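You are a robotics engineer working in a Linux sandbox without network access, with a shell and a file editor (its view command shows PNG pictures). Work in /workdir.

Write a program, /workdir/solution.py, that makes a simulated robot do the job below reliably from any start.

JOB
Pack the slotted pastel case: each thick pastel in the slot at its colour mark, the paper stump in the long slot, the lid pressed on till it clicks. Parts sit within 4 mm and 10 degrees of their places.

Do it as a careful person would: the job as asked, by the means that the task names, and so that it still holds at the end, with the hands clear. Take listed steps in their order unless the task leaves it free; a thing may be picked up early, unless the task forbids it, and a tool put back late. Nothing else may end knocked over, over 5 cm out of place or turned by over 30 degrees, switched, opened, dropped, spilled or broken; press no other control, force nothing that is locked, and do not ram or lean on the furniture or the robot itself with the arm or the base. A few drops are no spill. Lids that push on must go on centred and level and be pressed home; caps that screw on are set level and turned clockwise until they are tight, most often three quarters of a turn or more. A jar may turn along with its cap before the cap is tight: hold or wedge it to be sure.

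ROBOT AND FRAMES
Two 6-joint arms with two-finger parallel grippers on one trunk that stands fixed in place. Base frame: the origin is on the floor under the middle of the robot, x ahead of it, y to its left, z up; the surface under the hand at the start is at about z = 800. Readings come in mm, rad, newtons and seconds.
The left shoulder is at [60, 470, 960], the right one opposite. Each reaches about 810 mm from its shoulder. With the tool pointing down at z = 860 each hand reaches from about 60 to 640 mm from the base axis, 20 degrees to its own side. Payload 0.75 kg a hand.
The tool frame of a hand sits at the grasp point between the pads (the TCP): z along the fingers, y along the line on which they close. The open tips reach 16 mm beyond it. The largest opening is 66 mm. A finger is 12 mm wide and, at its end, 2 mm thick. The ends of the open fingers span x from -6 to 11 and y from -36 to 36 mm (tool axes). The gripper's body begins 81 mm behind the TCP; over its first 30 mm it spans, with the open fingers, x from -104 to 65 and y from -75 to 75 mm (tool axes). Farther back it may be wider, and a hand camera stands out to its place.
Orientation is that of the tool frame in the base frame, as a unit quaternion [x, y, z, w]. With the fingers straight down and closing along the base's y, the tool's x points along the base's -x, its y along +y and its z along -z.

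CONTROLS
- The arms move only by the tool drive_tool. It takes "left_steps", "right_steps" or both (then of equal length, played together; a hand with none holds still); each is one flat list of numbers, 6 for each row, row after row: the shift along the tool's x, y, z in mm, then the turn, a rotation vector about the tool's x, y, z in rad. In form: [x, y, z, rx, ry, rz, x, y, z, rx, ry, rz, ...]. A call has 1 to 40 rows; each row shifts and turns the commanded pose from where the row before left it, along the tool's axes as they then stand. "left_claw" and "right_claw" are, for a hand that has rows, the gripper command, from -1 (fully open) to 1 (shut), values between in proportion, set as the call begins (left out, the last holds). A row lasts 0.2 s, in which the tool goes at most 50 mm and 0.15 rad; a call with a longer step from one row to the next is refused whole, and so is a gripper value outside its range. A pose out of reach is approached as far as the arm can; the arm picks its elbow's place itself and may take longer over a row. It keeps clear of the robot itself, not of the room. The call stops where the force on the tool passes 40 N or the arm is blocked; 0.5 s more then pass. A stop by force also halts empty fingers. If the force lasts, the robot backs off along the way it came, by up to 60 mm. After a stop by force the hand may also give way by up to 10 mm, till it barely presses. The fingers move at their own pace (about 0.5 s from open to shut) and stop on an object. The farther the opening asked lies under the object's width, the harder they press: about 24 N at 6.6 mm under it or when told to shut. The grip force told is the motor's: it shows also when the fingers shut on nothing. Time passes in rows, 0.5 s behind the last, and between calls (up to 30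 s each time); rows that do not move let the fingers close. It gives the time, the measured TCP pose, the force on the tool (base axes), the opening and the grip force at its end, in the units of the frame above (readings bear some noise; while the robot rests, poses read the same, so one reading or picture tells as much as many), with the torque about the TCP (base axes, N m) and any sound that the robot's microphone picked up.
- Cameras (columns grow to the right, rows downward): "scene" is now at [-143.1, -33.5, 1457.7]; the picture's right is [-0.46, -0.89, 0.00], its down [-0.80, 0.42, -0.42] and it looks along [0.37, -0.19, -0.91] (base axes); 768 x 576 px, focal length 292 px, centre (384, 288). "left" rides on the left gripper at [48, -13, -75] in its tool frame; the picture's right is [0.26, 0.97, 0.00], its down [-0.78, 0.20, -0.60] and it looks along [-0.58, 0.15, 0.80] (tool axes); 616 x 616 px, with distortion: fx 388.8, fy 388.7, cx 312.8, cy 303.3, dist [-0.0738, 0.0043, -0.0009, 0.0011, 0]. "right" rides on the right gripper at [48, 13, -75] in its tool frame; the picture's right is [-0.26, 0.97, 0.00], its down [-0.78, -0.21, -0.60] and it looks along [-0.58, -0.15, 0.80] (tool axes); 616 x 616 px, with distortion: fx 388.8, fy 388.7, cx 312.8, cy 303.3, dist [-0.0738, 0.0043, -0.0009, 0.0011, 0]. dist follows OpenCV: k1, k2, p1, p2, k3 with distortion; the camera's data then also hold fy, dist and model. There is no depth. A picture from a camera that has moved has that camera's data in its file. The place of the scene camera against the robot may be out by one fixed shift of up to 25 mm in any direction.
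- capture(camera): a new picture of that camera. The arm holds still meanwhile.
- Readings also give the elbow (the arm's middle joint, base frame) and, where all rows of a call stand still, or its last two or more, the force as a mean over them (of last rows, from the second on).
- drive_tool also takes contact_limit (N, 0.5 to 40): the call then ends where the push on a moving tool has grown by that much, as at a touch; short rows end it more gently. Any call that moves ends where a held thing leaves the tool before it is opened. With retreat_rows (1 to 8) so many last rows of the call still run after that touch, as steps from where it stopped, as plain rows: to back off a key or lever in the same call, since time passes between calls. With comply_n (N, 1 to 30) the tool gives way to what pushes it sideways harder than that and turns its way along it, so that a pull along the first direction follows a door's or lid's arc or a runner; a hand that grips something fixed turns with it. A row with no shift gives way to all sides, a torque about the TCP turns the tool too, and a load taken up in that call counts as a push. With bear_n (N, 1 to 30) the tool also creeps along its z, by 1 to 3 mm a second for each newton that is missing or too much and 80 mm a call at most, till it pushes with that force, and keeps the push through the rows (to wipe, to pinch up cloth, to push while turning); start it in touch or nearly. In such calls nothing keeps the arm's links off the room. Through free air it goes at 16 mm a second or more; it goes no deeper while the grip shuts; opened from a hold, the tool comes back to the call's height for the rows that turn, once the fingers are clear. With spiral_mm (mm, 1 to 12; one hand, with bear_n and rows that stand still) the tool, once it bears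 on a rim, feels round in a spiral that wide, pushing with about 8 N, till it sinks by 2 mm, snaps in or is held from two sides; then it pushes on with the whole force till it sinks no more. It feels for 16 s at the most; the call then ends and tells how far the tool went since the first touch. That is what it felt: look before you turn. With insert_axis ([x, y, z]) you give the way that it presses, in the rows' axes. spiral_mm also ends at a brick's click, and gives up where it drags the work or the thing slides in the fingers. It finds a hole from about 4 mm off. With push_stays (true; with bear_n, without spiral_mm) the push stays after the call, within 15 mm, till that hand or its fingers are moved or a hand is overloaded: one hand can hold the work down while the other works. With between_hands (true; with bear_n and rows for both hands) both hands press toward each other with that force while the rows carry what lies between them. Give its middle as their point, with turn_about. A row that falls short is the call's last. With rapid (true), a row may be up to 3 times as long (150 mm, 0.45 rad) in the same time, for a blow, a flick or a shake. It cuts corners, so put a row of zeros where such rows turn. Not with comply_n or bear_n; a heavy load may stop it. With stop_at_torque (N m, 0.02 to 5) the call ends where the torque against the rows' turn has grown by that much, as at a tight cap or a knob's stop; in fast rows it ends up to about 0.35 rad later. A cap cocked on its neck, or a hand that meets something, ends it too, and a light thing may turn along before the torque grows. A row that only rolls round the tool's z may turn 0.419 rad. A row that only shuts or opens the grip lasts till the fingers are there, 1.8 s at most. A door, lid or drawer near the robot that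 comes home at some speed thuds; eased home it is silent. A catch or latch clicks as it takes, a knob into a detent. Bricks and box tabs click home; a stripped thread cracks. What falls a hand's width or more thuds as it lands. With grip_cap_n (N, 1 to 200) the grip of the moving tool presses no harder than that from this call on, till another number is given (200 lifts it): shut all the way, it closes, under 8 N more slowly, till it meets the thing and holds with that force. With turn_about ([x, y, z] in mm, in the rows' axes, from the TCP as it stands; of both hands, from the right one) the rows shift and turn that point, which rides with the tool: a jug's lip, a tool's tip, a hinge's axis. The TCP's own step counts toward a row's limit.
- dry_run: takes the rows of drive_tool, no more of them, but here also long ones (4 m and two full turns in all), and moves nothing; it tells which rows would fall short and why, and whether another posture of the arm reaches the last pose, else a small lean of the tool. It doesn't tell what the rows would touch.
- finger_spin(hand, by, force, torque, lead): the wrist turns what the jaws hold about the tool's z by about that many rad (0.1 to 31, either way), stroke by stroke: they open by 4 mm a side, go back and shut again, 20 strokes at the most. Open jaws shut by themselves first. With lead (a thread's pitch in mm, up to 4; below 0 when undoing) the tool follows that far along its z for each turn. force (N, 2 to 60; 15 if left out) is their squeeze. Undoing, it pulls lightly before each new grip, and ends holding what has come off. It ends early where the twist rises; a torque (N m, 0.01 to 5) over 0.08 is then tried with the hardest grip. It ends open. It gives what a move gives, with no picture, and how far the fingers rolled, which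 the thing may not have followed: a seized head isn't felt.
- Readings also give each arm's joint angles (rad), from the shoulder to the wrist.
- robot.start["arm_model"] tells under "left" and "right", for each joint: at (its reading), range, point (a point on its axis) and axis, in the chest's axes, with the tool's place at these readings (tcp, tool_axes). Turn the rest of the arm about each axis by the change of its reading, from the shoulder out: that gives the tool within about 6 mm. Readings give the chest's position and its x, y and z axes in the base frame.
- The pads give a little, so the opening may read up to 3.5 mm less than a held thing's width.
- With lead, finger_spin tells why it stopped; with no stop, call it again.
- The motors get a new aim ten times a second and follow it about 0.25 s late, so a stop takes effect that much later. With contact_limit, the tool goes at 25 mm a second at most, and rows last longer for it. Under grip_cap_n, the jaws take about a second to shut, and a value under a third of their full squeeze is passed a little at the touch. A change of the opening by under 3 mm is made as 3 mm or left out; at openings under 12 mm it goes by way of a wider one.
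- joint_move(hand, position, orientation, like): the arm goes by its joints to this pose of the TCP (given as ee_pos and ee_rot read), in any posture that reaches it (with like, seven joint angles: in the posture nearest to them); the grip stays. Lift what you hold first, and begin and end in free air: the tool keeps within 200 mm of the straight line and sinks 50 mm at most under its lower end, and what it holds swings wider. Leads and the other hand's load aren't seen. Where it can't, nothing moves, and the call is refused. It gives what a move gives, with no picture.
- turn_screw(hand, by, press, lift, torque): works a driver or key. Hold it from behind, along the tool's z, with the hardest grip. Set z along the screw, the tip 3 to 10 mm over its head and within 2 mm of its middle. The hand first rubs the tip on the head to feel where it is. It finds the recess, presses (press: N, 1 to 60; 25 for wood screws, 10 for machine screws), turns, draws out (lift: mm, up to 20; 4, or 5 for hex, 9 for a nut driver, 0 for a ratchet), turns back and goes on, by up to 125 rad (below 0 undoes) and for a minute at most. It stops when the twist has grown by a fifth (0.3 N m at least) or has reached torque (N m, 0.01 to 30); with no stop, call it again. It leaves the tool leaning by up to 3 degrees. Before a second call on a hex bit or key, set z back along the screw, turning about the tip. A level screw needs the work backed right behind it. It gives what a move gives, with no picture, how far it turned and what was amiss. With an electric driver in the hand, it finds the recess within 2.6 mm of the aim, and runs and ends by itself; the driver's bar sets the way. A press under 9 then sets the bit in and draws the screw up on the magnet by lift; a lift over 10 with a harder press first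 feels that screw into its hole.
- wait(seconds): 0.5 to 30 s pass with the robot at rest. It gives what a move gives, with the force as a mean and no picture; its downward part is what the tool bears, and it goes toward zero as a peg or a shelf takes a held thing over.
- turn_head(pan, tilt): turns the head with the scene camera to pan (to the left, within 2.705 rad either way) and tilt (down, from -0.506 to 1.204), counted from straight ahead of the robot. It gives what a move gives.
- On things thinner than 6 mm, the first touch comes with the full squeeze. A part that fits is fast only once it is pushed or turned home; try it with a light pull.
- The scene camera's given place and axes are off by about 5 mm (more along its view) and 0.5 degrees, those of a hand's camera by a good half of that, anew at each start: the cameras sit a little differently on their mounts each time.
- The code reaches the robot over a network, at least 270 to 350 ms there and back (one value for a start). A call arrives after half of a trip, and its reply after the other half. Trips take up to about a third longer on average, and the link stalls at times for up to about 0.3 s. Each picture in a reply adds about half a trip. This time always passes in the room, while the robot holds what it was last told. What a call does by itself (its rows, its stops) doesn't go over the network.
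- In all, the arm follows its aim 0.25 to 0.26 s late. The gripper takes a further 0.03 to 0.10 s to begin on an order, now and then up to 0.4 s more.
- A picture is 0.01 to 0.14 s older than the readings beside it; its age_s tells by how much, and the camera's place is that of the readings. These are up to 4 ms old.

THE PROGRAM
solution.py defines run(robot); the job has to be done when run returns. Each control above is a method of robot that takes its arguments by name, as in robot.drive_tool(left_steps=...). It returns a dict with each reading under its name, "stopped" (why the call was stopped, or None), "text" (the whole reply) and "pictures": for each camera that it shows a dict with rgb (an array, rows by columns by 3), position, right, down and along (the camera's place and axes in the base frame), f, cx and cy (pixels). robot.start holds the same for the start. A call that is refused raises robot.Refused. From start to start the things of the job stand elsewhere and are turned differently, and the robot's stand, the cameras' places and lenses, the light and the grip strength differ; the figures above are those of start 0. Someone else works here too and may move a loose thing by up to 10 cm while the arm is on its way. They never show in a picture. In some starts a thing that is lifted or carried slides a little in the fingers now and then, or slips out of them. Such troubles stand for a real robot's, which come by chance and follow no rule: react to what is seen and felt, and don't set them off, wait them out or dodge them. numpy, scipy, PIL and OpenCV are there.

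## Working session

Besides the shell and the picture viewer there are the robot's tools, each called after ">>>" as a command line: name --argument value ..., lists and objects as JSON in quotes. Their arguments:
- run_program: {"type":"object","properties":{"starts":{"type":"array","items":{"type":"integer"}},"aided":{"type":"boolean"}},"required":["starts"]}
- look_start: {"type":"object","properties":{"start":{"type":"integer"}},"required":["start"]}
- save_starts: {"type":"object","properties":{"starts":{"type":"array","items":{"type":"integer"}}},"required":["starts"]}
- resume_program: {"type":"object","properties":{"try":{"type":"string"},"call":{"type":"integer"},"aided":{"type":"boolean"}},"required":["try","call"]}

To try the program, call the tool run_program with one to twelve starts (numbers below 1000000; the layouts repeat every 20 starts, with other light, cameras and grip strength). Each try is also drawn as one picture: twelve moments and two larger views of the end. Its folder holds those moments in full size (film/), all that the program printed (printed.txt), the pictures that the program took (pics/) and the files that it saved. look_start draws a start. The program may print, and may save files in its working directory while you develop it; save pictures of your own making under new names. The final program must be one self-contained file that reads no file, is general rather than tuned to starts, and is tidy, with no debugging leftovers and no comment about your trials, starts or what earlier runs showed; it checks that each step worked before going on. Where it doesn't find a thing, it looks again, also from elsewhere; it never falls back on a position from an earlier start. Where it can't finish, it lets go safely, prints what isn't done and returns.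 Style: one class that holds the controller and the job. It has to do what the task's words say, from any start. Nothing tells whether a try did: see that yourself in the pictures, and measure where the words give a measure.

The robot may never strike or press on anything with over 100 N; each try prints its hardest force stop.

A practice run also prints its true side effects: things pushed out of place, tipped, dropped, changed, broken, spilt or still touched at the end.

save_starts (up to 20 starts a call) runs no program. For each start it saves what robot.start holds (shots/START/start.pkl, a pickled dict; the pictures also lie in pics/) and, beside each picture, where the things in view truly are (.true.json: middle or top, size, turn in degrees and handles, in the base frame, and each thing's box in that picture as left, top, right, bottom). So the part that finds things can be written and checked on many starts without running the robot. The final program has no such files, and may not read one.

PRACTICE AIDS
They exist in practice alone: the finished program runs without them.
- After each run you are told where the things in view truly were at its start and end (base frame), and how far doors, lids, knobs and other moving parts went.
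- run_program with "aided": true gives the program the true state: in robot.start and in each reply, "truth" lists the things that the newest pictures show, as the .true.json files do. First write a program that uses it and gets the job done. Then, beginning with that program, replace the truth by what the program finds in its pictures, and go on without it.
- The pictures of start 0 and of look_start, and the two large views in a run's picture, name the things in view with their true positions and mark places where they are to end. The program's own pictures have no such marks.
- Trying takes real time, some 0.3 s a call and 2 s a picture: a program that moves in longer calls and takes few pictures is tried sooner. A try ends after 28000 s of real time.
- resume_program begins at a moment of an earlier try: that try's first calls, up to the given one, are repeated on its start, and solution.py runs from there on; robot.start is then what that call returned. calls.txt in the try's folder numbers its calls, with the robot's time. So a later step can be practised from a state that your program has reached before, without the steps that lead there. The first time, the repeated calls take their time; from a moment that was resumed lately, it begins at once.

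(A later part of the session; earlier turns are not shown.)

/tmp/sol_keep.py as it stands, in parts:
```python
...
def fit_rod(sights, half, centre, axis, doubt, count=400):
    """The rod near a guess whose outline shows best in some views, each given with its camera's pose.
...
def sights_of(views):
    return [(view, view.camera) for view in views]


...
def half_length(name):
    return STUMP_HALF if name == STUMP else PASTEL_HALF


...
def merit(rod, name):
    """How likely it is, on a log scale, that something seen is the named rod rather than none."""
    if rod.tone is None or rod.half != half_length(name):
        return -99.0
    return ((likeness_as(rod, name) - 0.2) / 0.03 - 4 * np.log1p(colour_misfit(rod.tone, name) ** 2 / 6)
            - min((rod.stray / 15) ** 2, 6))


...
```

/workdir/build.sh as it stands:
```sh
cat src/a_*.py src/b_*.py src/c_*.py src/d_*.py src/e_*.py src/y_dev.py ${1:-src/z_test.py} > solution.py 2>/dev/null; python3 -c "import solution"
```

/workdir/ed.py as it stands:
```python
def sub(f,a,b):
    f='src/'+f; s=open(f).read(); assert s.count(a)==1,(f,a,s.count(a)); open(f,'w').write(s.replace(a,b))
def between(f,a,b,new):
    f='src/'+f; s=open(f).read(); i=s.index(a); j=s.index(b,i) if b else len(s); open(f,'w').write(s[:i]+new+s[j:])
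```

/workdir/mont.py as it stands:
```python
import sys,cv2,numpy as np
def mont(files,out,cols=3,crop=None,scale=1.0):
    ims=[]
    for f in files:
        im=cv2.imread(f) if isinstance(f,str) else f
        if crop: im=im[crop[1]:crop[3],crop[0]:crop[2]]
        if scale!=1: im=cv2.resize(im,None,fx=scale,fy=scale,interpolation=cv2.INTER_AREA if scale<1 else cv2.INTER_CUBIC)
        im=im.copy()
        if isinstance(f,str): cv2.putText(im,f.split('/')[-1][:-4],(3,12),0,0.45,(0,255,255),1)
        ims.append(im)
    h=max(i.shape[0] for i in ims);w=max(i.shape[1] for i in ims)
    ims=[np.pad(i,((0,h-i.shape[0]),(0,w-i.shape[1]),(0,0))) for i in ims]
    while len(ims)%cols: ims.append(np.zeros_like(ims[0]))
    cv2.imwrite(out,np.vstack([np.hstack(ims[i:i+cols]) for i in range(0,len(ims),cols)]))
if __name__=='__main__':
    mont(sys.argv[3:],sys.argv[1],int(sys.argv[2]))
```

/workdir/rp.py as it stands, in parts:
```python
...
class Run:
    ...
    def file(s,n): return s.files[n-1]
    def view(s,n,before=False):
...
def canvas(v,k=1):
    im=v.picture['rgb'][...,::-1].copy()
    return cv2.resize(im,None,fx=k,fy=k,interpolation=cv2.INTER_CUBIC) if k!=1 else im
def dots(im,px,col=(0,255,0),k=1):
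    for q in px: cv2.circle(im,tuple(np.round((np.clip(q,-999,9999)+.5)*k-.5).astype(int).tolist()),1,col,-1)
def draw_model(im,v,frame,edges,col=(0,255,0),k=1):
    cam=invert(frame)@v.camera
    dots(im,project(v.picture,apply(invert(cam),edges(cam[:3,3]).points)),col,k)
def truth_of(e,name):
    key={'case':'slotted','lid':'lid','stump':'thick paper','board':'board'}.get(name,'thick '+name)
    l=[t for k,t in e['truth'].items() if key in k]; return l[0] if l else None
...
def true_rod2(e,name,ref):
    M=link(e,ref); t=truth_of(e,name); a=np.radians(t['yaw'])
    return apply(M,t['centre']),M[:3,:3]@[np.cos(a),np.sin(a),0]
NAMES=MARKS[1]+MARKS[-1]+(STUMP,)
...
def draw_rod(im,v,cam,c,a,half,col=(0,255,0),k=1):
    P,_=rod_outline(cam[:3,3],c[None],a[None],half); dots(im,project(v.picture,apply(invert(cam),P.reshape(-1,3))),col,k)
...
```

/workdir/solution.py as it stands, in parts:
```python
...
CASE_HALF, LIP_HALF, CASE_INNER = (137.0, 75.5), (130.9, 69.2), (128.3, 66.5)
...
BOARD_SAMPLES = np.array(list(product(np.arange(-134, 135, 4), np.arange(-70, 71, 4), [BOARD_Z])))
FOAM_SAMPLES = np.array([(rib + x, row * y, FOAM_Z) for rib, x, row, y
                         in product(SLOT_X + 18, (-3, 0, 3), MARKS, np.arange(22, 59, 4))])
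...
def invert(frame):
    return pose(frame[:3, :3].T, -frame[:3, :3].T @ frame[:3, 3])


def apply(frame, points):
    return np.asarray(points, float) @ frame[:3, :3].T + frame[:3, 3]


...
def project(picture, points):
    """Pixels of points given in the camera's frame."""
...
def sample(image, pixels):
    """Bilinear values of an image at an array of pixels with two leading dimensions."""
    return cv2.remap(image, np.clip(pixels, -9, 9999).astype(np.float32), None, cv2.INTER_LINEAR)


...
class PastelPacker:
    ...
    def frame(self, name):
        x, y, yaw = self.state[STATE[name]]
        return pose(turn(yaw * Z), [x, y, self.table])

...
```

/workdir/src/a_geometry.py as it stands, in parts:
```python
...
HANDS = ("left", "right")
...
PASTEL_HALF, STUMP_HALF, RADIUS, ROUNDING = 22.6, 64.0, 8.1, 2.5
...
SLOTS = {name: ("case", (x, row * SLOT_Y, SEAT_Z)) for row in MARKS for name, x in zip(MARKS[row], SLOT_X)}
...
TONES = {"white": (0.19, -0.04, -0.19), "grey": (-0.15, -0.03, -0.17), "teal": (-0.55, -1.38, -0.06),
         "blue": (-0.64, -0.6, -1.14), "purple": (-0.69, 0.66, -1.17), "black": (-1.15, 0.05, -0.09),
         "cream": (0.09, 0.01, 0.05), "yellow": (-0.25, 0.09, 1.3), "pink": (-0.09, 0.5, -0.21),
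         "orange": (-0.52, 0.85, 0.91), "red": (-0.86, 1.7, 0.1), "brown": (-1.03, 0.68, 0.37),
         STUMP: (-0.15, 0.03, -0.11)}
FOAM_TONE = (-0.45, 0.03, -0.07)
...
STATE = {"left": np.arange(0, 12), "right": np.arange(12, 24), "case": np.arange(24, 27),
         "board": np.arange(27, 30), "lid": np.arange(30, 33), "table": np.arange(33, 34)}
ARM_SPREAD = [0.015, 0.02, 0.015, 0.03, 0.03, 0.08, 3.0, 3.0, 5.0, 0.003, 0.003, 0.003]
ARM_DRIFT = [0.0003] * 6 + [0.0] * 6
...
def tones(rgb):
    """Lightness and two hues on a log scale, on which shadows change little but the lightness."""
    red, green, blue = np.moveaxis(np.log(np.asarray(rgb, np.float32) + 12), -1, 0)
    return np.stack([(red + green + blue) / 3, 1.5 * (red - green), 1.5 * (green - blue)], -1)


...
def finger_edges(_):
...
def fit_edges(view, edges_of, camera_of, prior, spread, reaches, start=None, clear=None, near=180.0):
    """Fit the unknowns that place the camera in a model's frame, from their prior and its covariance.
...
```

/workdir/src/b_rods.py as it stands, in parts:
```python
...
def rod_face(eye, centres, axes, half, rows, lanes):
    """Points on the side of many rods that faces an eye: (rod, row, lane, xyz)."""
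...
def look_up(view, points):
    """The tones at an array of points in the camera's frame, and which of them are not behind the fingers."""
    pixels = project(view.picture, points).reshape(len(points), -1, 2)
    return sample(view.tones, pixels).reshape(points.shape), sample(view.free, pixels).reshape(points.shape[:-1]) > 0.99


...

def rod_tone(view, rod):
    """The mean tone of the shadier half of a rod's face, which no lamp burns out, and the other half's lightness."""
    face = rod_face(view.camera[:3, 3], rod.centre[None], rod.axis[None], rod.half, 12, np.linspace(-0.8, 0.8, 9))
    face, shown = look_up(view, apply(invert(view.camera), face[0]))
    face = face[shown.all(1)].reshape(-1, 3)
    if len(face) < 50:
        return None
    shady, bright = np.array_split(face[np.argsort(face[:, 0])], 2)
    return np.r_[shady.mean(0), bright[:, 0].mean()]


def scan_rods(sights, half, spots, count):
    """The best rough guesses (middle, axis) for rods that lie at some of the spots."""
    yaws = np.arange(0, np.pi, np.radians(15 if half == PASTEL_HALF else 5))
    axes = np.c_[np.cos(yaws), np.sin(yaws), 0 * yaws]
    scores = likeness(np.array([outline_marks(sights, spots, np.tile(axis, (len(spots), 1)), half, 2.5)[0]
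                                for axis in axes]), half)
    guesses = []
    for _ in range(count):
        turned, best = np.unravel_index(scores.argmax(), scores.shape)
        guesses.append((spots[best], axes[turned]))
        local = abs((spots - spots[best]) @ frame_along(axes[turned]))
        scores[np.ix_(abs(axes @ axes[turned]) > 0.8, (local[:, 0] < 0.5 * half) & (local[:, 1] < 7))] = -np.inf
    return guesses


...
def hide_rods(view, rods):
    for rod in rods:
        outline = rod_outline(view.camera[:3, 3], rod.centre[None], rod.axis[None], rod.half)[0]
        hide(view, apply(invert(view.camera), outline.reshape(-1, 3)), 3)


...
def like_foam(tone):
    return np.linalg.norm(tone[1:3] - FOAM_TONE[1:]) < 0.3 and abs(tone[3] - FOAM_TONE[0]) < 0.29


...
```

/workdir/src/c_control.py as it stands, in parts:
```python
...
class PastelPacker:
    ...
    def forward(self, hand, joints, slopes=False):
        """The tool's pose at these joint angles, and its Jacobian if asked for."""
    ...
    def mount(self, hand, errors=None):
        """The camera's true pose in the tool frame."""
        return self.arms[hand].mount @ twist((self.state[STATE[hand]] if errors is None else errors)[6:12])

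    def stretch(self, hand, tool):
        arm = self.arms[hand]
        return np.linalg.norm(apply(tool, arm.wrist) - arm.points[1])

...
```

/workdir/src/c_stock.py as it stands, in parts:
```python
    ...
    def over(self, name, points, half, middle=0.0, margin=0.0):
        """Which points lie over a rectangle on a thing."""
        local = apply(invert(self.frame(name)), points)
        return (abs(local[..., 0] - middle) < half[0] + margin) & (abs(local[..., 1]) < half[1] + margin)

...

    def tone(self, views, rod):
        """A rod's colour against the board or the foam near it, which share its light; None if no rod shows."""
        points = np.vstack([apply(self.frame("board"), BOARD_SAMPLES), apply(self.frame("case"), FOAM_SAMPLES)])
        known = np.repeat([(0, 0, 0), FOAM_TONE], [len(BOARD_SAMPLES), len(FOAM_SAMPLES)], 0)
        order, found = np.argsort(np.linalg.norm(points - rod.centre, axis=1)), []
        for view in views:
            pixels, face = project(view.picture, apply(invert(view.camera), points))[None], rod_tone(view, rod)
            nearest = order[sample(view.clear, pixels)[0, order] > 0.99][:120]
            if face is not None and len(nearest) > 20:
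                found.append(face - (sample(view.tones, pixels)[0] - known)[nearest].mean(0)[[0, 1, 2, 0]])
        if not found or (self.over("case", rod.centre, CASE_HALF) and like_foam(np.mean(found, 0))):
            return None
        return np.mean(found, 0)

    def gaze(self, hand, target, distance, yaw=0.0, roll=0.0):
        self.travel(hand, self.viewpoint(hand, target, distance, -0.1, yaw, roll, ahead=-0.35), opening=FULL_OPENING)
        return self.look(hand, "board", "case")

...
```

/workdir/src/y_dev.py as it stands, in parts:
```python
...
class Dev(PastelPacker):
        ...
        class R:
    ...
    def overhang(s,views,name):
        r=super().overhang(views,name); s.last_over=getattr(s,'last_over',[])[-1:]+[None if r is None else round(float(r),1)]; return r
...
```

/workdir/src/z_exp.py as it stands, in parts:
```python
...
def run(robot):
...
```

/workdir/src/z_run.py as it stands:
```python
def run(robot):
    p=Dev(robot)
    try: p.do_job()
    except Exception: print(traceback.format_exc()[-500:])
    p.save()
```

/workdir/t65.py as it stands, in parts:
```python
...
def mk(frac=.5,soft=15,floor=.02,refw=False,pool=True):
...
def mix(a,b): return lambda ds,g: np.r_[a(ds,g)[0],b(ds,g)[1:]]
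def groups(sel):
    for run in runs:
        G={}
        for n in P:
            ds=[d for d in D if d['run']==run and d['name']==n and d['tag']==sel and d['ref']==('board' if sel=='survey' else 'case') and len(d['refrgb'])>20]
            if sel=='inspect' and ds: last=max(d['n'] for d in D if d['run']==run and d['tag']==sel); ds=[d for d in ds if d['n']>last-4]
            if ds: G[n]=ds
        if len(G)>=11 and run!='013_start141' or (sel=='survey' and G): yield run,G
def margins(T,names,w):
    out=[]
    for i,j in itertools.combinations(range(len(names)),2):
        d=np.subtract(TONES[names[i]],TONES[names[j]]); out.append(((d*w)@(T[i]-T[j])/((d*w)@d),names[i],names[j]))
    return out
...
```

```bash
cd /workdir && cat > t66.py <<'E'
from t65 import *
def light(lo,hi,agg=np.mean,refq=None):
  def f(ds,g):
    o=[]
    for d in ds:
        L=np.sort(tones(np.minimum(d['rgb'].reshape(-1,3)*g,255))[:,0]); R=(tones(np.minimum(d['refrgb']*g,255))-np.outer(d['foam'],FOAM_TONE))[:,0]
        o.append(L[int(lo*len(L)):int(hi*len(L))].mean()-(R.mean() if refq is None else np.percentile(R,refq)))
    return np.r_[agg(o),0,0]
  return f
if __name__=='__main__':
  for sel in('survey','inspect'):
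    GG=list(groups(sel)); print(sel,len(GG))
    for ll,Lf in dict(br=light(.5,1),top=light(.75,1),top80=light(.75,1,refq=85),all=light(0,1),mid=light(.25,.75)).items():
     for hl,H in dict(w25r=mk(.25,refw=True),w50r=mk(.5,refw=True),w100r=mk(1,refw=True)).items():
        F=mix(Lf,H); Ts=[(run,list(G),np.array([F(G[n],1) for n in G])) for run,G in GG]
        M=sorted((m,a[:2]+b[:2],run[9:]) for run,names,T in Ts for m,a,b in margins(T,names,np.ones(3)))
        print(ll.ljust(6),hl.ljust(5),' '.join(f'{m:.2f}:{ab}{r}' for m,ab,r in M[:7]))
E
python3 t66.py
```

```text
survey 23
br     w25r  0.32:whcr50 0.41:whgr156 0.46:whpi156 0.53:whcr45 0.54:whgr149 0.55:whgr56 0.57:grcr159
br     w50r  0.32:whpi156 0.41:whgr156 0.42:grpi156 0.45:crpi156 0.53:orbr156 0.54:whgr149 0.55:whcr45
br     w100r 0.17:orbr156 0.30:whpi156 0.39:orbr149 0.39:cror134 0.40:grpi156 0.40:whpi56 0.41:crpi156
top    w25r  0.29:whcr50 0.39:whgr156 0.45:whpi156 0.47:whgr149 0.50:whgr56 0.52:whcr45 0.53:whgr32
top    w50r  0.31:whpi156 0.39:whgr156 0.42:grpi156 0.45:crpi156 0.48:whgr149 0.50:whgr56 0.52:grcr159
top    w100r 0.17:orbr156 0.30:whpi156 0.38:orbr149 0.39:whgr156 0.39:cror134 0.39:whpi56 0.40:grpi156
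top80  w25r  0.15:whgr156 0.29:whgr56 0.36:whcr50 0.40:whgr36 0.41:whgr32 0.44:whgr150 0.44:whgr149
top80  w50r  0.15:whgr156 0.29:whgr56 0.32:whpi156 0.40:grpi156 0.42:whgr36 0.42:whgr32 0.44:whgr149
top80  w100r 0.16:whgr156 0.19:orbr156 0.29:whgr56 0.30:grcr36 0.30:whpi156 0.32:grcr32 0.33:grcr156
all    w25r  0.48:whcr50 0.49:whpi156 0.54:whgr156 0.56:grcr159 0.58:grpi156 0.59:whcr45 0.61:crpi156
all    w50r  0.35:whpi156 0.42:grpi156 0.43:orbr156 0.47:crpi156 0.54:whgr156 0.55:grcr159 0.59:whpi149
all    w100r 0.07:orbr156 0.29:orbr32 0.33:orbr155 0.34:whpi156 0.37:orbr56 0.38:blor156 0.40:orbr149
mid    w25r  0.40:whcr50 0.48:whpi156 0.51:whgr156 0.57:whcr45 0.58:grpi156 0.60:crpi156 0.63:whcr125
mid    w50r  0.34:whpi156 0.42:grpi156 0.46:crpi156 0.48:orbr156 0.51:whgr156 0.59:whcr45 0.59:whcr125
mid    w100r 0.12:orbr156 0.32:whpi156 0.34:orbr32 0.37:orbr56 0.37:orbr155 0.40:grpi156 0.40:blor156
inspect 17
br     w25r  0.01:pupi50 0.04:grcr134 0.10:grpu50 0.23:publ50 0.24:whpu50 0.26:whcr149 0.27:whgr149
br     w50r  0.25:grcr134 0.31:whgr149 0.35:whgr150 0.35:whgr56 0.36:whgr120 0.38:pupi50 0.39:whgr153
br     w100r 0.11:grcr120 0.15:grcr153 0.32:whgr149 0.34:grcr134 0.36:whgr56 0.36:grcr159 0.36:whgr150
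top    w25r  -0.00:grcr134 0.01:pupi50 0.10:grpu50 0.21:whcr149 0.22:whpu50 0.23:publ50 0.23:whgr56
top    w50r  0.20:grcr134 0.24:whgr56 0.29:whgr149 0.30:whgr150 0.32:whgr120 0.32:whgr153 0.37:pupi50
top    w100r 0.08:grcr120 0.10:grcr153 0.24:whgr56 0.30:grcr134 0.30:whgr149 0.31:whgr150 0.32:whgr120
top80  w25r  -0.05:grcr134 0.03:pupi50 0.07:whgr56 0.10:grpu50 0.15:whgr149 0.20:whgr120 0.21:whcr149
top80  w50r  0.07:whgr56 0.16:grcr134 0.20:whgr149 0.21:whgr120 0.21:grcr153 0.30:whgr150 0.33:whgr55
top80  w100r -0.23:grcr153 0.07:grcr120 0.08:whgr56 0.21:whgr149 0.21:whgr120 0.25:grcr134 0.32:whgr150
all    w25r  -0.25:whgr120 -0.07:whgr55 0.12:whgr158 0.12:pupi50 0.13:whgr124 0.13:whgr149 0.18:grpu50
all    w50r  -0.24:whgr120 -0.06:whgr55 0.14:whgr124 0.14:whgr158 0.18:whgr149 0.40:whgr125 0.42:grcr55
all    w100r -0.23:whgr120 -0.06:whgr55 0.11:grcr120 0.12:whcr120 0.15:whgr124 0.16:whgr158 0.17:grcr153
mid    w25r  0.05:pupi50 0.14:grpu50 0.16:grcr134 0.19:whgr120 0.22:publ50 0.27:whgr124 0.30:pubr50
mid    w50r  0.20:whgr120 0.28:whgr124 0.34:whgr158 0.37:grcr134 0.40:whgr149 0.42:pupi50 0.47:grcr120
mid    w100r 0.16:grcr120 0.21:whgr120 0.23:grcr153 0.29:whgr124 0.30:whcr120 0.36:whgr158 0.37:grpi155
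```

```bash
cd /workdir && cat > t67.py <<'E'
from rp import *
r=Run('013_start149'); p=r.p
print([x['name'] for x in r.e[41]['rods']])
views=[r.view(n) for n in (37,38,39,40)]
p.state=r.e[40]['state'].copy()
p.rods=[SimpleNamespace(**x) for x in r.e[40]['rods']]
for name in NAMES:
    berth=p.berth(SLOTS[name],half_length(name))
    f=fit_rod(sights_of(views),berth.half,berth.centre,berth.axis,(2,1.5,.5,1/berth.half,.5/berth.half),300); f.tone=p.tone(views,f)
    print(name,p.overhang(views,name),round(f.likeness,2),None if f.tone is None else (f.tone*100).round(),round(merit(f,name),1),f.marks*100,f.seen)
a=p.arms['right']; print(a.points, np.linalg.norm(a.points[2]-a.points[1]),np.linalg.norm(a.points[4]-a.points[2]),a.limits)
for el in (0,.1,.2,.3,.4,.5,.6):
    j=a.at.copy(); j[2]=el; print(el,p.stretch('right',p.forward('right',j)))
ims=[cv2.imread(r.file(n)) for n in (35,39,40)]
cv2.imwrite('/tmp/m.png',np.hstack(ims))
E
python3 t67.py
```

```text
['white', 'yellow']
white -1.0370097056878822 0.64 [ -6.  -6. -27.  16.] 11.8 [64.9 63.1 59.7 66.2] [2. 2. 2. 2.]
grey None 0.3 None -99.0 [28.7 28.1 40.3 25. ] [2.  2.5 2.5 2. ]
teal None 0.35 None -99.0 [32.3 34.1 47.7 32. ] [2.8 3.  3.  3. ]
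blue None 0.37 None -99.0 [37.8 35.1 47.6 30.8] [2.5 3.  3.  2.5]
purple None 0.39 None -99.0 [36.1 40.1 49.4 30.8] [3.2 3.5 4.  3. ]
black None 0.34 None -99.0 [25.6 38.3 40.7 36.5] [3.  2.2 2.5 2. ]
cream None 0.37 [-99.  -2. -17. -75.] -7.8 [39.9 31.6 40.4 37.9] [1. 1. 1. 1.]
yellow 0.13275788317065818 0.41 [-85.  -1. -17. -74.] -0.9 [35.2 40.5 50.6 40.8] [1. 1. 1. 1.]
pink None 0.41 None -99.0 [40.6 40.5 36.4 46.2] [1.5 1.5 2.  1. ]
orange None 0.48 None -99.0 [48.8 43.3 53.  47.3] [1.8 1.8 2.  1. ]
red None 0.45 None -99.0 [47.8 44.5 42.6 46. ] [2. 2. 2. 2.]
brown None 0.36 None -99.0 [24.9 38.4 40.7 45.7] [1. 1. 1. 1.]
stump None 0.27 None -99.0 [30.1 40.5 20.2 21.3] [1.5 1.5 1.  2. ]
[[  59.8 -470.   911.8]
 [  59.8 -470.   959.9]
 [ 178.5 -299.7 1184.5]
 [ 292.4 -136.4 1203. ]
 [ 349.4  -54.7 1212.3]
 [ 348.2  -56.  1107.6]] 305.83809724047006 300.0324875240446 [[-3.1  3.1]
 [-1.8  1.2]
 [ 0.   3.1]
 [-3.1  3.1]
 [-1.8  2.2]
 [-3.1  3.1]]
0 602.9627930582511
0.1 605.1723311514631
0.2 605.8693932044954
0.3 605.0522364430843
0.4 602.7229038990142
0.5 598.8872193192948
0.6 593.5547726554657
```

View /tmp/m.png

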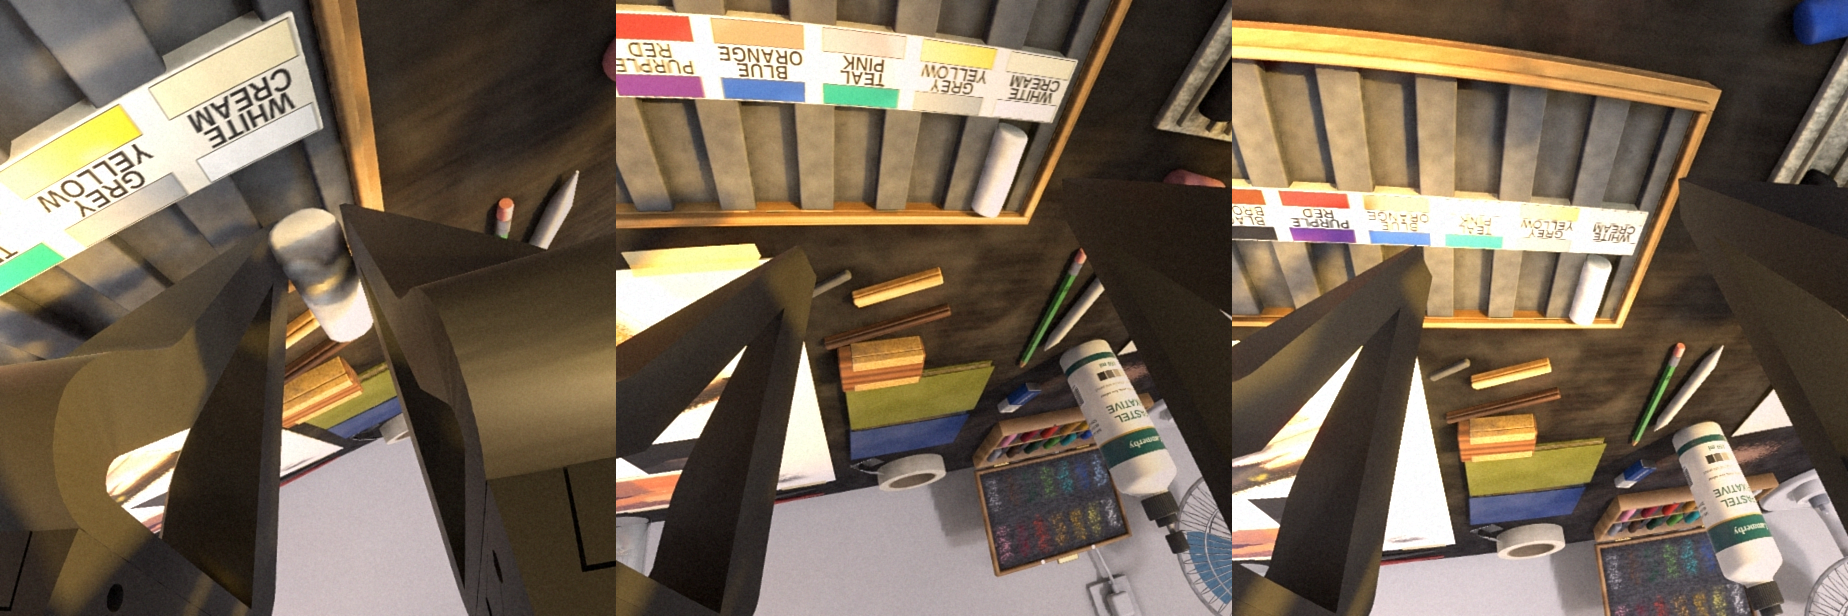

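```bash
cd /workdir && python3 - <<'E'
from ed import *
between('b_rods.py','def rod_tone(view, rod):','def scan_rods','''def unburnt(tone):
    """How far the hues of some tones can be trusted, which they cannot where the green is burnt out."""
    green = np.exp(tone @ [1, -2 / 9, 2 / 9]) - 12
    return np.clip((252 - green) / 15, 0.02, 1)


def rod_tone(view, rod):
    """The lightness of the shadier half of a rod's face, the hues there, the other half's lightness; and their weights."""
    face = rod_face(view.camera[:3, 3], rod.centre[None], rod.axis[None], rod.half, 12, np.linspace(-0.8, 0.8, 9))
    face, shown = look_up(view, apply(invert(view.camera), face[0]))
    face = face[shown.all(1)].reshape(-1, 3)
    if len(face) < 50:
        return None
    shady, bright = np.array_split(face[np.argsort(face[:, 0])], 2)
    shadiest = shady[:2 * len(shady) // 3]
    trust = unburnt(shadiest)
    return (np.r_[shady[:, 0].mean(), np.average(shadiest[:, 1:], 0, trust), bright[:, 0].mean()],
            np.r_[1, trust.mean(), trust.mean(), 1])


''')
between('c_stock.py','    def tone(self, views, rod):','    def gaze','''    def tone(self, views, rod):
        """A rod's colour against the board or the foam near it, which share its light; None if no rod shows."""
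        points = np.vstack([apply(self.frame("board"), BOARD_SAMPLES), apply(self.frame("case"), FOAM_SAMPLES)])
        known = np.repeat([(0, 0, 0), FOAM_TONE], [len(BOARD_SAMPLES), len(FOAM_SAMPLES)], 0)
        order, found, weights = np.argsort(np.linalg.norm(points - rod.centre, axis=1)), [], []
        for view in views:
            pixels, face = project(view.picture, apply(invert(view.camera), points))[None], rod_tone(view, rod)
            nearest = order[sample(view.clear, pixels)[0, order] > 0.99][:120]
            if face and len(nearest) > 20:
                ground = sample(view.tones, pixels)[0, nearest]
                light = ground - known[nearest]
                found.append(face[0] - np.r_[light[:, 0].mean(), np.average(light[:, 1:], 0, unburnt(ground)), light[:, 0].mean()])
                weights.append(face[1])
        tone = np.average(found, 0, weights) if found else None
        return None if found and self.over("case", rod.centre, CASE_HALF) and like_foam(tone) else tone

''')
E
./build.sh src/z_run.py; python3 - <<'E'
import sys; sys.path.insert(0,'/workdir')
from solution import *
rgb=np.array([[200,250,30],[255,240,100.]]); print(np.exp(tones(rgb)@[1,-2/9,2/9])-12)
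E
cat > t68.py <<'E'
from rp import *
import sys, solution
cv2.setNumThreads(1); solution.like_foam=lambda t: False
out=[]
for name in sys.argv[2:]:
    r=Run(name); p=r.p; groups=[]
    for e in r.log:
        tag=e.get('tag') and e['tag'][0]
        if tag not in('inspect','check_slot','seat') or not e['truth']: continue
        size={'inspect':4,'check_slot':3,'seat':1}[tag]
        if groups and groups[-1][0]==tag and len(groups[-1][1])<size: groups[-1][1].append(e)
        else: groups.append((tag,[e]))
    for tag,es in groups[:30]:
        views=[r.view(e['n']) for e in es]; e=es[-1]
        true={n:true_rod2(e,n,'case')[0] for n in NAMES if truth_of(e,n)}
        for v in views: hide_rods(v,[SimpleNamespace(**x) for x in e['rods']])
        for n in NAMES:
            b=p.berth(SLOTS[n],half_length(n))
            if tag=='seat' and n!=e['tag'][1] and np.linalg.norm(b.centre-p.berth(SLOTS[e['tag'][1]]).centre)>40: continue
            dist={k:np.linalg.norm(c-b.centre) for k,c in true.items()}
            kind='seated' if dist.get(n,99)<6 else 'empty' if min(dist.values())>30 else None
            if not kind: continue
            f=fit_rod(sights_of(views),b.half,b.centre,b.axis,(2,1.5,.5,1/b.half,.5/b.half),150); t=p.tone(views,f)
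            if t is not None: out.append((name,e['n'],tag,n,kind,f.likeness,t,p.tone(views,b)))
    print(name,len(out),flush=True)
pickle.dump(out,open(sys.argv[1],'wb'))
E
export OMP_NUM_THREADS=1; (timeout 550 python3 t68.py /tmp/s1.pkl $(ls runs | grep -E "^(009_start5|012)") > /tmp/o1 2>&1 &) ; timeout 550 python3 t68.py /tmp/s2.pkl $(ls runs | grep -E "^(013)") | tr '\n' ' '; sleep 20; cat /tmp/o1 | tr '\n' ' '
```

```text
[250. 240.]
013_start141 152 013_start143 152 013_start147 152 013_start148 290 013_start149 453 013_start150 530 013_start153 639 013_start155 698 013_start156 777 013_start158 831 013_start159 909 009_start50 37 009_start55 83 009_start56 122 009_start57 165 012_start120 317 012_start122 317 012_start124 365 012_start125 411 012_start131 411 012_start132 411 012_start134 547 012_start137 676 
```

```bash
cd /workdir && cat > t69.py <<'E'
from rp import *
D=pickle.load(open('/tmp/s1.pkl','rb'))+pickle.load(open('/tmp/s2.pkl','rb'))
np.set_printoptions(precision=2)
F=np.array([-.35,.03,-.07])
for n in NAMES:
    d=np.array(TONES[n])+[.2,0,0]-F
    for kind in('seated','empty'):
        R=[x for x in D if x[3]==n and x[4]==kind]
        T=np.array([x[6] for x in R]); pr=(T[:,[3,1,2]]-F)@d/(d@d); o=np.argsort(pr); o=o if kind=='seated' else o[::-1]
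        print(n.ljust(7),kind.ljust(6),len(R),np.median(T,0),' '.join(f'{pr[i]:.2f}({R[i][0][9:]}{R[i][2][0]}{R[i][1]} {R[i][5]:.2f})' for i in o[:4]))
E
python3 t69.py
```

```text
white   seated 106 [ 0.16 -0.04 -0.24  0.36] 0.58(55s30 0.63) 0.59(120c153 0.30) 0.72(134c84 0.53) 0.72(149i40 0.64)
white   empty  3 [-0.64  0.05  0.02 -0.42] 0.08(141s38 0.39) -0.11(141c41 0.44) -0.14(141i46 0.42)
grey    seated 105 [-0.17 -0.07 -0.24  0.15] 0.83(148c140 0.51) 0.87(148c132 0.44) 0.89(134c93 0.29) 0.89(148c120 0.40)
grey    empty  25 [-0.85  0.   -0.09 -0.56] -0.11(148s33 0.40) -0.33(155s36 0.42) -0.34(141s38 0.32) -0.40(158s36 0.32)
teal    seated 118 [-0.62 -1.44 -0.22 -0.23] 0.65(137c177 0.45) 0.79(125s60 0.38) 0.82(137c96 0.47) 0.87(120c177 0.44)
teal    empty  30 [-0.81  0.05  0.02 -0.55] 0.09(155s45 0.39) 0.07(134c39 0.31) 0.05(141c41 0.40) 0.04(141c65 0.39)
blue    seated 96 [-0.64 -0.61 -1.26 -0.31] 0.75(155c142 0.53) 0.78(148c183 0.50) 0.86(156c154 0.54) 0.91(159c158 0.49)
blue    empty  38 [-0.83  0.04  0.   -0.57] 0.29(155s54 0.43) 0.21(55s45 0.35) 0.20(134c51 0.32) 0.15(134c39 0.30)
purple  seated 114 [-0.71  0.6  -1.23 -0.33] 0.59(124s75 0.43) 0.64(141i189 0.40) 0.65(141i504 0.41) 0.67(148c183 0.48)
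purple  empty  40 [-0.84  0.04 -0.01 -0.58] 0.16(134c51 0.32) 0.15(134c63 0.32) 0.11(141i46 0.40) 0.10(134s69 0.41)
black   seated 81 [-1.22  0.02 -0.18 -0.98] 0.68(156c157 0.41) 0.69(156s80 0.33) 0.69(134s90 0.37) 0.72(156c83 0.40)
black   empty  48 [-0.85  0.05  0.03 -0.56] 0.56(156c53 0.20) 0.51(120c54 0.21) 0.50(141i46 0.38) 0.46(141i73 0.35)
cream   seated 61 [0.06 0.03 0.09 0.31] 0.66(55s69 0.55) 0.69(149c138 0.53) 0.69(57s66 0.49) 0.70(149c186 0.52)
cream   empty  19 [-0.74  0.01 -0.09 -0.53] -0.15(153i41 0.41) -0.16(153i139 0.45) -0.19(153i93 0.46) -0.24(141i189 0.44)
yellow  seated 62 [-0.28  0.17  1.58  0.17] 0.53(56s67 0.51) 0.64(159c141 0.34) 0.69(137c165 0.35) 0.71(153i257 0.50)
yellow  empty  51 [-0.77  0.03 -0.07 -0.61] 0.14(120s102 0.46) 0.13(148s84 0.44) 0.12(159s90 0.48) 0.09(150s93 0.48)
pink    seated 85 [-0.12  0.54 -0.27  0.21] 0.67(55s90 0.41) 0.78(153i236 0.59) 0.84(149s202 0.48) 0.90(149s126 0.37)
pink    empty  48 [-0.81  0.04 -0.01 -0.6 ] -0.17(55s76 0.42) -0.18(159s102 0.44) -0.18(134s114 0.43) -0.18(158c48 0.33)
orange  seated 80 [-0.57  0.93  0.96 -0.04] 0.80(124s120 0.43) 0.82(153i257 0.56) 0.86(153i236 0.55) 0.87(50i109 0.50)
orange  empty  53 [-0.79  0.04  0.   -0.54] 0.30(134c84 0.31) 0.22(134c93 0.31) 0.19(137c105 0.35) 0.15(120c105 0.40)
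red     seated 79 [-0.84  1.75  0.04 -0.46] 0.89(149c205 0.41) 0.89(149c178 0.37) 0.90(149i175 0.44) 0.91(149i210 0.45)
red     empty  51 [-0.83  0.03 -0.01 -0.58] 0.09(134c93 0.35) 0.08(134c84 0.36) 0.08(134c72 0.40) 0.07(120c105 0.26)
brown   seated 43 [-0.97  0.66  0.3  -0.66] 0.71(124s138 0.39) 0.73(149c159 0.40) 0.74(150s141 0.42) 0.74(159c141 0.40)
brown   empty  54 [-0.82  0.04  0.02 -0.55] 0.37(134c93 0.38) 0.29(156c107 0.37) 0.28(120c117 0.21) 0.28(134c84 0.37)
stump   seated 43 [ 0.03  0.01 -0.11  0.27] 1.20(56s102 0.65) 1.28(150s150 0.57) 1.34(55s102 0.35) 1.34(150i155 0.67)
stump   empty  52 [-0.9  -0.04 -0.19 -0.58] 0.00(134c169 0.24) -0.09(134c157 0.22) -0.17(134c72 0.18) -0.25(156c107 0.18)
```

```bash
cd /workdir && ls runs/013_start141 ; grep -n "capture" runs/013_start141/calls.txt | sed -n '36,38p'; awk 'NR>=1' runs/013_start141/calls.txt | sed -n "$(grep -n capture runs/013_start141/calls.txt | sed -n 37p | cut -d: -f1),+24p" | cut -c1-200; python3 - <<'E'
from rp import *
r=Run('013_start141'); ims=[]
for n in (32,33,34,35,36,37):
    v=r.view(n); im=canvas(v); draw_model(im,v,r.p.frame('case'),case_edges); draw_model(im,v,r.p.frame('board'),board_edges,(0,0,255))
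    g=r.e[n]['grips']['right']
    if g and n>33: draw_rod(im,v,r.p.mount('right'),g['centre'],g['axis'],PASTEL_HALF,(255,0,255)); print(n,g,r.e[n]['opening'])
    ims.append(im)
cv2.imwrite('/tmp/m.png',np.vstack([np.hstack(ims[:3]),np.hstack(ims[3:])]))
E
```

```text
calls.txt
events.txt
film
film.png
log.pkl
pics
printed.txt
solution.py
95:95 180.6 s capture
97:97 183.3 s capture
116:116 214.7 s capture
97 183.3 s capture
98 185.9 s drive_tool
99 187.3 s drive_tool
100 188.8 s drive_tool
101 190.2 s drive_tool
102 191.7 s drive_tool
103 193.1 s drive_tool
104 194.6 s drive_tool
105 200.6 s drive_tool
106 201.8 s drive_tool
107 203.2 s drive_tool
108 204.5 s drive_tool
109 205.7 s drive_tool
110 207.1 s drive_tool
111 208.3 s drive_tool
112 209.5 s drive_tool
113 210.9 s drive_tool
114 213.0 s drive_tool
115 214.4 s drive_tool
116 214.7 s capture
117 217.7 s drive_tool
118 217.9 s capture
119 220.4 s drive_tool
120 220.7 s capture
121 223.2 s drive_tool
34 {'centre': array([-8.8, -0. , 10.2]), 'axis': array([-1. , -0. ,  0.2])} 13.9
35 {'centre': array([-7.8, -0.9,  9.6]), 'axis': array([-1. ,  0. ,  0.2])} 13.9
36 {'centre': array([-7.8, -0.9,  9.6]), 'axis': array([-1. ,  0. ,  0.2])} 13.9
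37 {'centre': array([-7.7, -1.5,  9.1]), 'axis': array([-1. , -0. ,  0.2])} 13.9
```

View /tmp/m.png

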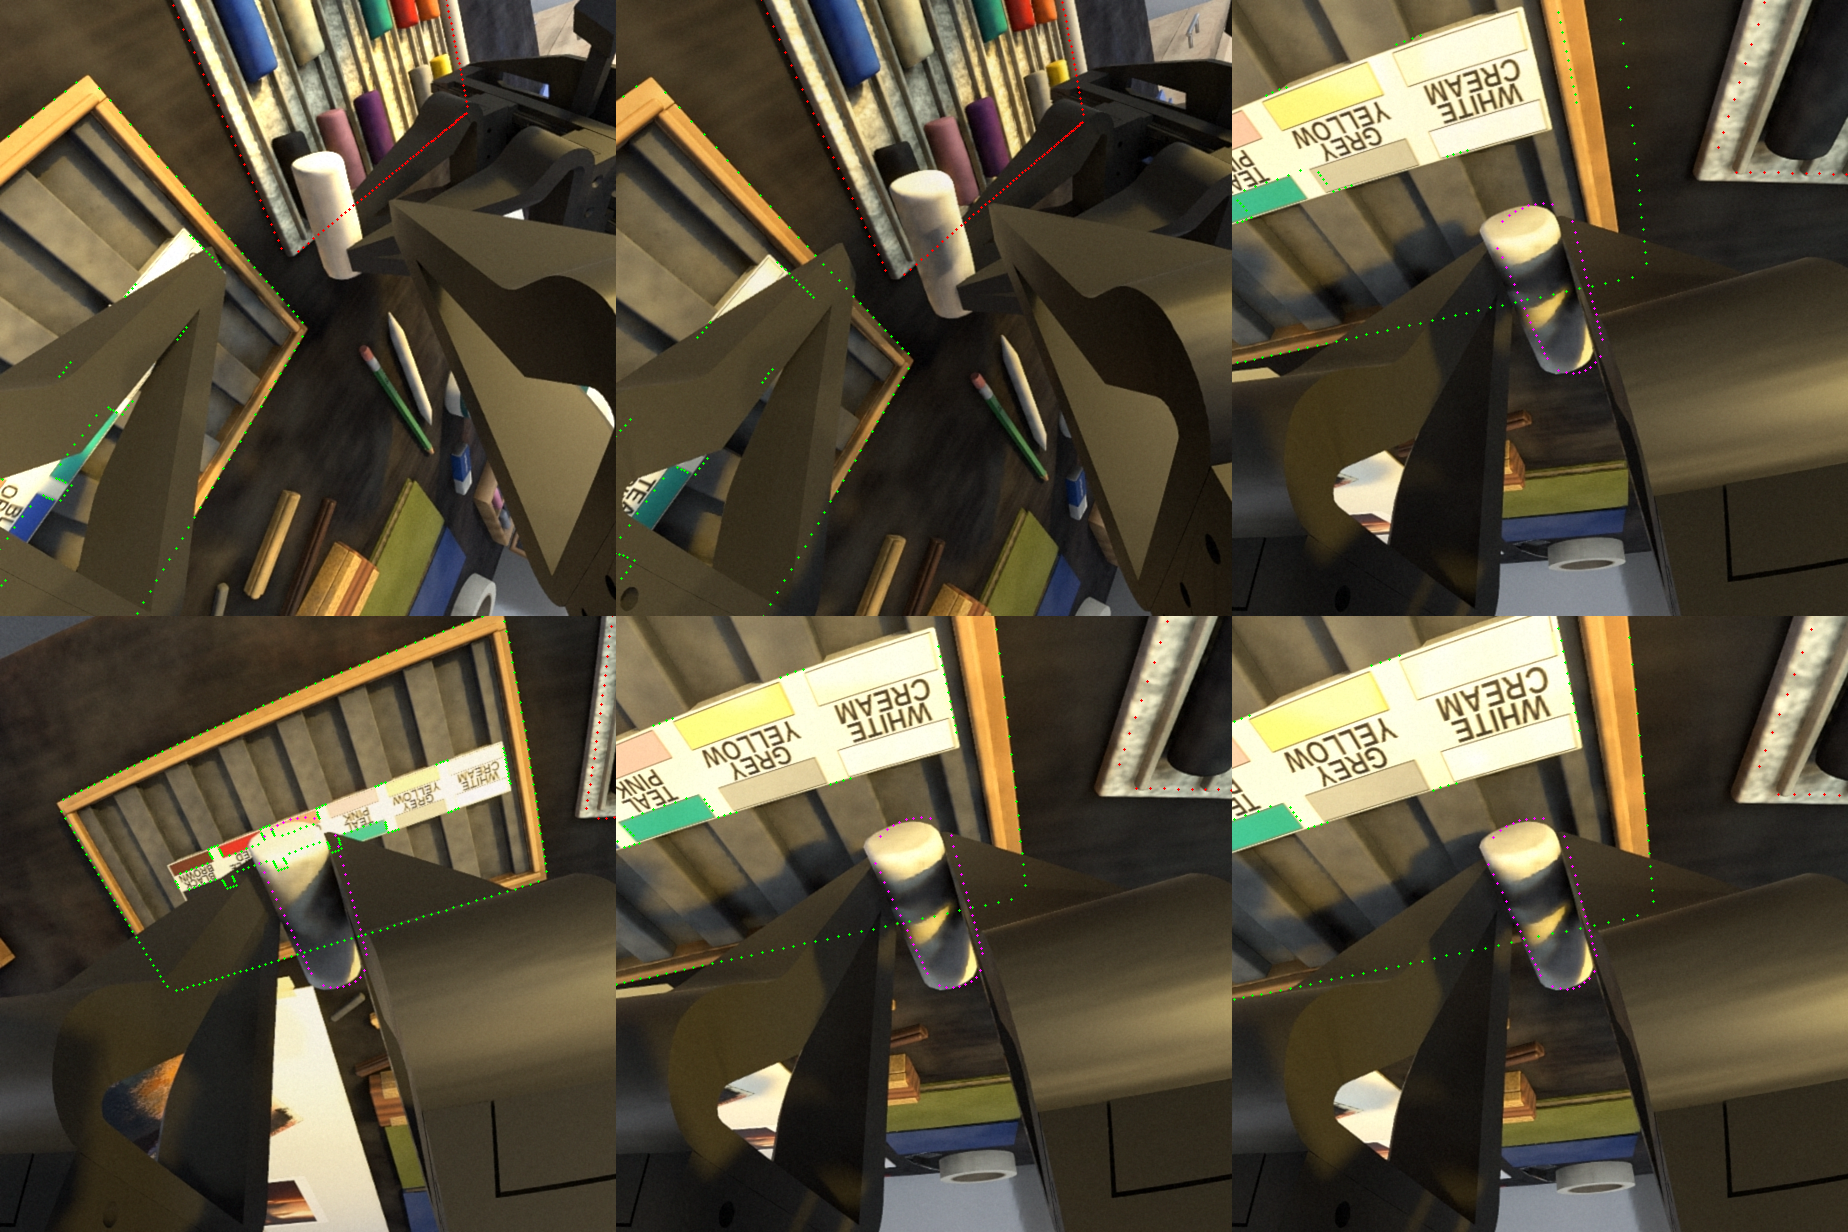

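```bash
cd /workdir && cat > t70.py <<'E'
from rp import *
import sys
np.set_printoptions(precision=2)
K=np.r_[[57.3]*6,1,1,1,[57.3]*3]
r=Run('013_start141')
for n in (2,4,5,6,7,9,17,32,33,35,36,45,65,100,135):
    e=r.e[n]; i=STATE['right']; print(n,e['state'][i]*K,e['state'][33].round(1),'sd',np.sqrt(np.diag(e['spread']))[i]*K, np.sqrt(e['spread'][33,33]).round(1))
print([ (e['n'],e['hand'][0],e['opening']) for e in r.log if e['tag'] and e['tag'][0]=='grip'][:24])
# surprise of the state at 17 against the final one, all runs
for name in sorted(os.listdir('runs')):
    if name[:3] in('011','012','013'):
        r=Run(name); 
        if max(r.e)<100: continue
        a=[e for e in r.log if e['tag']==('confirm',)][0]; b=[e for e in r.log if e['n']<=100][-1]; o=[]
        for h in HANDS:
            i=STATE[h]; d=b['state'][i]-a['state'][i]; o.append(d@np.linalg.solve(a['spread'][np.ix_(i,i)]+np.diag(np.square(ARM_DRIFT))*40,d))
        print(name[9:],np.round(o),end=' | ')
E
python3 t70.py
```

```text
2 [0. 0. 0. 0. 0. 0. 0. 0. 0. 0. 0. 0.] 800.0 sd [0.86 1.15 0.86 1.72 1.72 4.58 3.   3.   5.   0.17 0.17 0.17] 2.0
4 [ 0.    0.    0.    0.    0.    0.   -1.01 -2.03  9.45 -0.05  0.01  0.05] 800.0 sd [0.86 1.15 0.86 1.72 1.72 4.58 0.3  0.3  0.27 0.17 0.17 0.16] 2.0
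5 [-0.95 -0.81  0.24  2.43  1.33  0.78 -0.89 -2.11  9.34 -0.12 -0.06  0.01] 797.8 sd [0.63 0.37 0.46 0.16 0.28 0.59 0.28 0.26 0.26 0.14 0.16 0.16] 1.7
6 [-1.21 -0.18 -0.42  2.48  1.43  0.11 -0.89 -1.84  9.09  0.02 -0.04  0.03] 795.2 sd [0.63 0.29 0.36 0.12 0.24 0.36 0.26 0.23 0.26 0.11 0.14 0.15] 1.5
7 [-1.21  0.02 -0.5   2.54  1.42  0.65 -0.99 -1.83  9.03  0.    0.03  0.1 ] 794.0 sd [0.63 0.23 0.25 0.11 0.16 0.28 0.25 0.23 0.26 0.11 0.13 0.15] 1.2
9 [-1.21  0.02 -0.5   2.54  1.42  0.65 -0.99 -1.83  9.03  0.    0.03  0.1 ] 794.0 sd [0.63 0.23 0.25 0.11 0.16 0.28 0.25 0.23 0.26 0.11 0.13 0.15] 1.2
17 [-1.54 -0.01 -0.4   2.6   1.39  0.54 -1.03 -1.85  9.   -0.03  0.06  0.12] 793.8 sd [0.3  0.19 0.23 0.1  0.15 0.27 0.25 0.22 0.25 0.1  0.13 0.15] 0.9
32 [-1.57 -0.23 -0.13  2.47  1.4   0.24 -0.96 -1.61  8.79  0.05  0.03  0.16] 794.8 sd [0.08 0.17 0.21 0.09 0.14 0.22 0.24 0.2  0.25 0.09 0.12 0.15] 0.6
33 [-1.56 -0.22 -0.12  2.46  1.4   0.2  -0.96 -1.58  8.77  0.06  0.03  0.16] 794.8 sd [0.08 0.16 0.21 0.09 0.14 0.21 0.24 0.2  0.25 0.09 0.12 0.15] 0.6
35 [-1.52 -0.31  0.02  2.46  1.31  0.22 -0.94 -1.55  8.69  0.06  0.02  0.18] 794.6 sd [0.08 0.15 0.2  0.09 0.13 0.21 0.24 0.2  0.24 0.09 0.12 0.14] 0.6
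36 [-1.52 -0.21 -0.06  2.48  1.33  0.21 -0.94 -1.57  8.66  0.04  0.03  0.19] 794.5 sd [0.08 0.14 0.2  0.09 0.13 0.21 0.24 0.19 0.24 0.09 0.12 0.14] 0.6
45 [-1.24  0.09 -0.23  2.69  0.93  0.03 -0.35 -1.3   7.85 -0.05 -0.22  0.37] 793.6 sd [0.07 0.11 0.15 0.07 0.09 0.19 0.22 0.17 0.23 0.08 0.11 0.14] 0.6
65 [-1.11  0.14 -0.16  2.68  0.83 -0.09 -0.1  -1.21  7.3  -0.08 -0.28  0.44] 793.9 sd [0.06 0.1  0.14 0.07 0.09 0.19 0.21 0.16 0.22 0.07 0.11 0.13] 0.5
100 [-1.08 -0.03  0.1   2.56  0.61 -0.05  0.13 -0.87  6.58 -0.06 -0.35  0.56] 794.4 sd [0.05 0.09 0.11 0.06 0.07 0.17 0.2  0.15 0.2  0.06 0.1  0.13] 0.4
135 [-1.02 -0.1   0.18  2.54  0.56 -0.16  0.44 -0.56  6.11 -0.02 -0.47  0.7 ] 794.9 sd [0.05 0.09 0.11 0.06 0.07 0.17 0.2  0.13 0.19 0.05 0.1  0.13] 0.4
[(30, 'l', 16.5), (31, 'l', 16.5), (34, 'r', 13.9), (36, 'r', 13.9), (37, 'r', 13.9), (59, 'r', 16.5), (60, 'r', 16.5), (61, 'r', 16.5), (68, 'l', 16.3), (88, 'l', 16.5), (89, 'l', 16.5), (92, 'r', 15.0), (93, 'r', 15.0), (97, 'l', 16.1), (98, 'l', 16.1), (101, 'r', 15.2), (102, 'r', 15.2), (106, 'l', 16.3), (107, 'l', 16.3), (110, 'r', 15.4), (111, 'r', 15.4), (115, 'l', 16.1), (116, 'l', 16.1), (119, 'r', 15.2)]
102 [7. 2.] | 104 [2. 2.] | 105 [5. 2.] | 106 [6. 1.] | 111 [3. 4.] | 112 [11.  4.] | 114 [6. 7.] | 117 [3. 3.] | 120 [7. 3.] | 124 [31.  4.] | 125 [10.  3.] | 134 [3. 3.] | 137 [3. 4.] | 141 [  8. 117.] | 148 [9. 4.] | 149 [1. 8.] | 150 [7. 2.] | 153 [6. 1.] | 155 [5. 5.] | 156 [25.  2.] | 158 [5. 4.] | 159 [4. 4.] | 
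```

```bash
cd /workdir && cat > t71.py <<'E'
from rp import *
import sys
np.set_printoptions(precision=1)
ims=[]
for name,n in (('013_start141',2),('012_start124',11),('013_start156',11)):
    r=Run(name); v=r.view(n,before=True); p=r.p; h=v.hand; i=STATE[h]; prior=np.zeros(12); spread=np.diag(np.square(ARM_SPREAD))
    starts = [prior + np.r_[np.zeros(6), shift, np.zeros(3)] for shift in product((-4, 0, 4), (-4, 0, 4), (-8, 0, 8))]
    fits=[fit_edges(v,finger_edges,lambda value:p.mount(h,value),prior,spread,(14,8,4,2),s,np.ones_like(v.clear),0) for s in starts]
    fits.sort(key=lambda f:-f.count); print(name,h,[(f.count,f.shown,f.value[6:9]) for f in fits[::3]][:6], 'end',r.log[-1]['state'][i][6:9])
    im=canvas(v,3); dots(im,project(v.picture,apply(invert(fits[0].camera),finger_edges(0).points)),(0,255,0),3)
    ims.append(im[450:1150,200:1800])
cv2.imwrite('/tmp/m.png',np.vstack(ims))
E
python3 t71.py
```

```text
013_start141 right [(39, 70, array([-1. , -2. ,  9.4])), (39, 70, array([-1. , -2. ,  9.4])), (39, 70, array([-1. , -2. ,  9.4])), (38, 70, array([ 4.4,  0.9, -9.3])), (38, 70, array([ 4.4,  0.9, -9.3])), (37, 70, array([ 0.4, -1.3,  4.6]))] end [ 1.4 -0.4  4.1]
012_start124 left [(53, 70, array([-2.5, -4.4,  0. ])), (52, 70, array([-2.5, -4.4,  0.2])), (41, 70, array([-0.8, -2. , -7.5])), (31, 70, array([-2.5,  3.2, -5. ])), (28, 70, array([-2.4,  1.8, -4.2])), (26, 70, array([-2.3,  1.1, -3.6]))] end [-2.1 -4.3  0.8]
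013_start156 left [(59, 70, array([ 2.1, -3. , -1.2])), (56, 70, array([ 2.1, -3.1, -1.1])), (56, 70, array([ 2.1, -3.1, -1.1])), (44, 70, array([ 3.7, -4.6,  4.8])), (34, 70, array([ 1.7,  4.4, -7.8])), (31, 70, array([-2.9, -3.2,  1.8]))] end [ 1.5 -2.4 -2.3]
```

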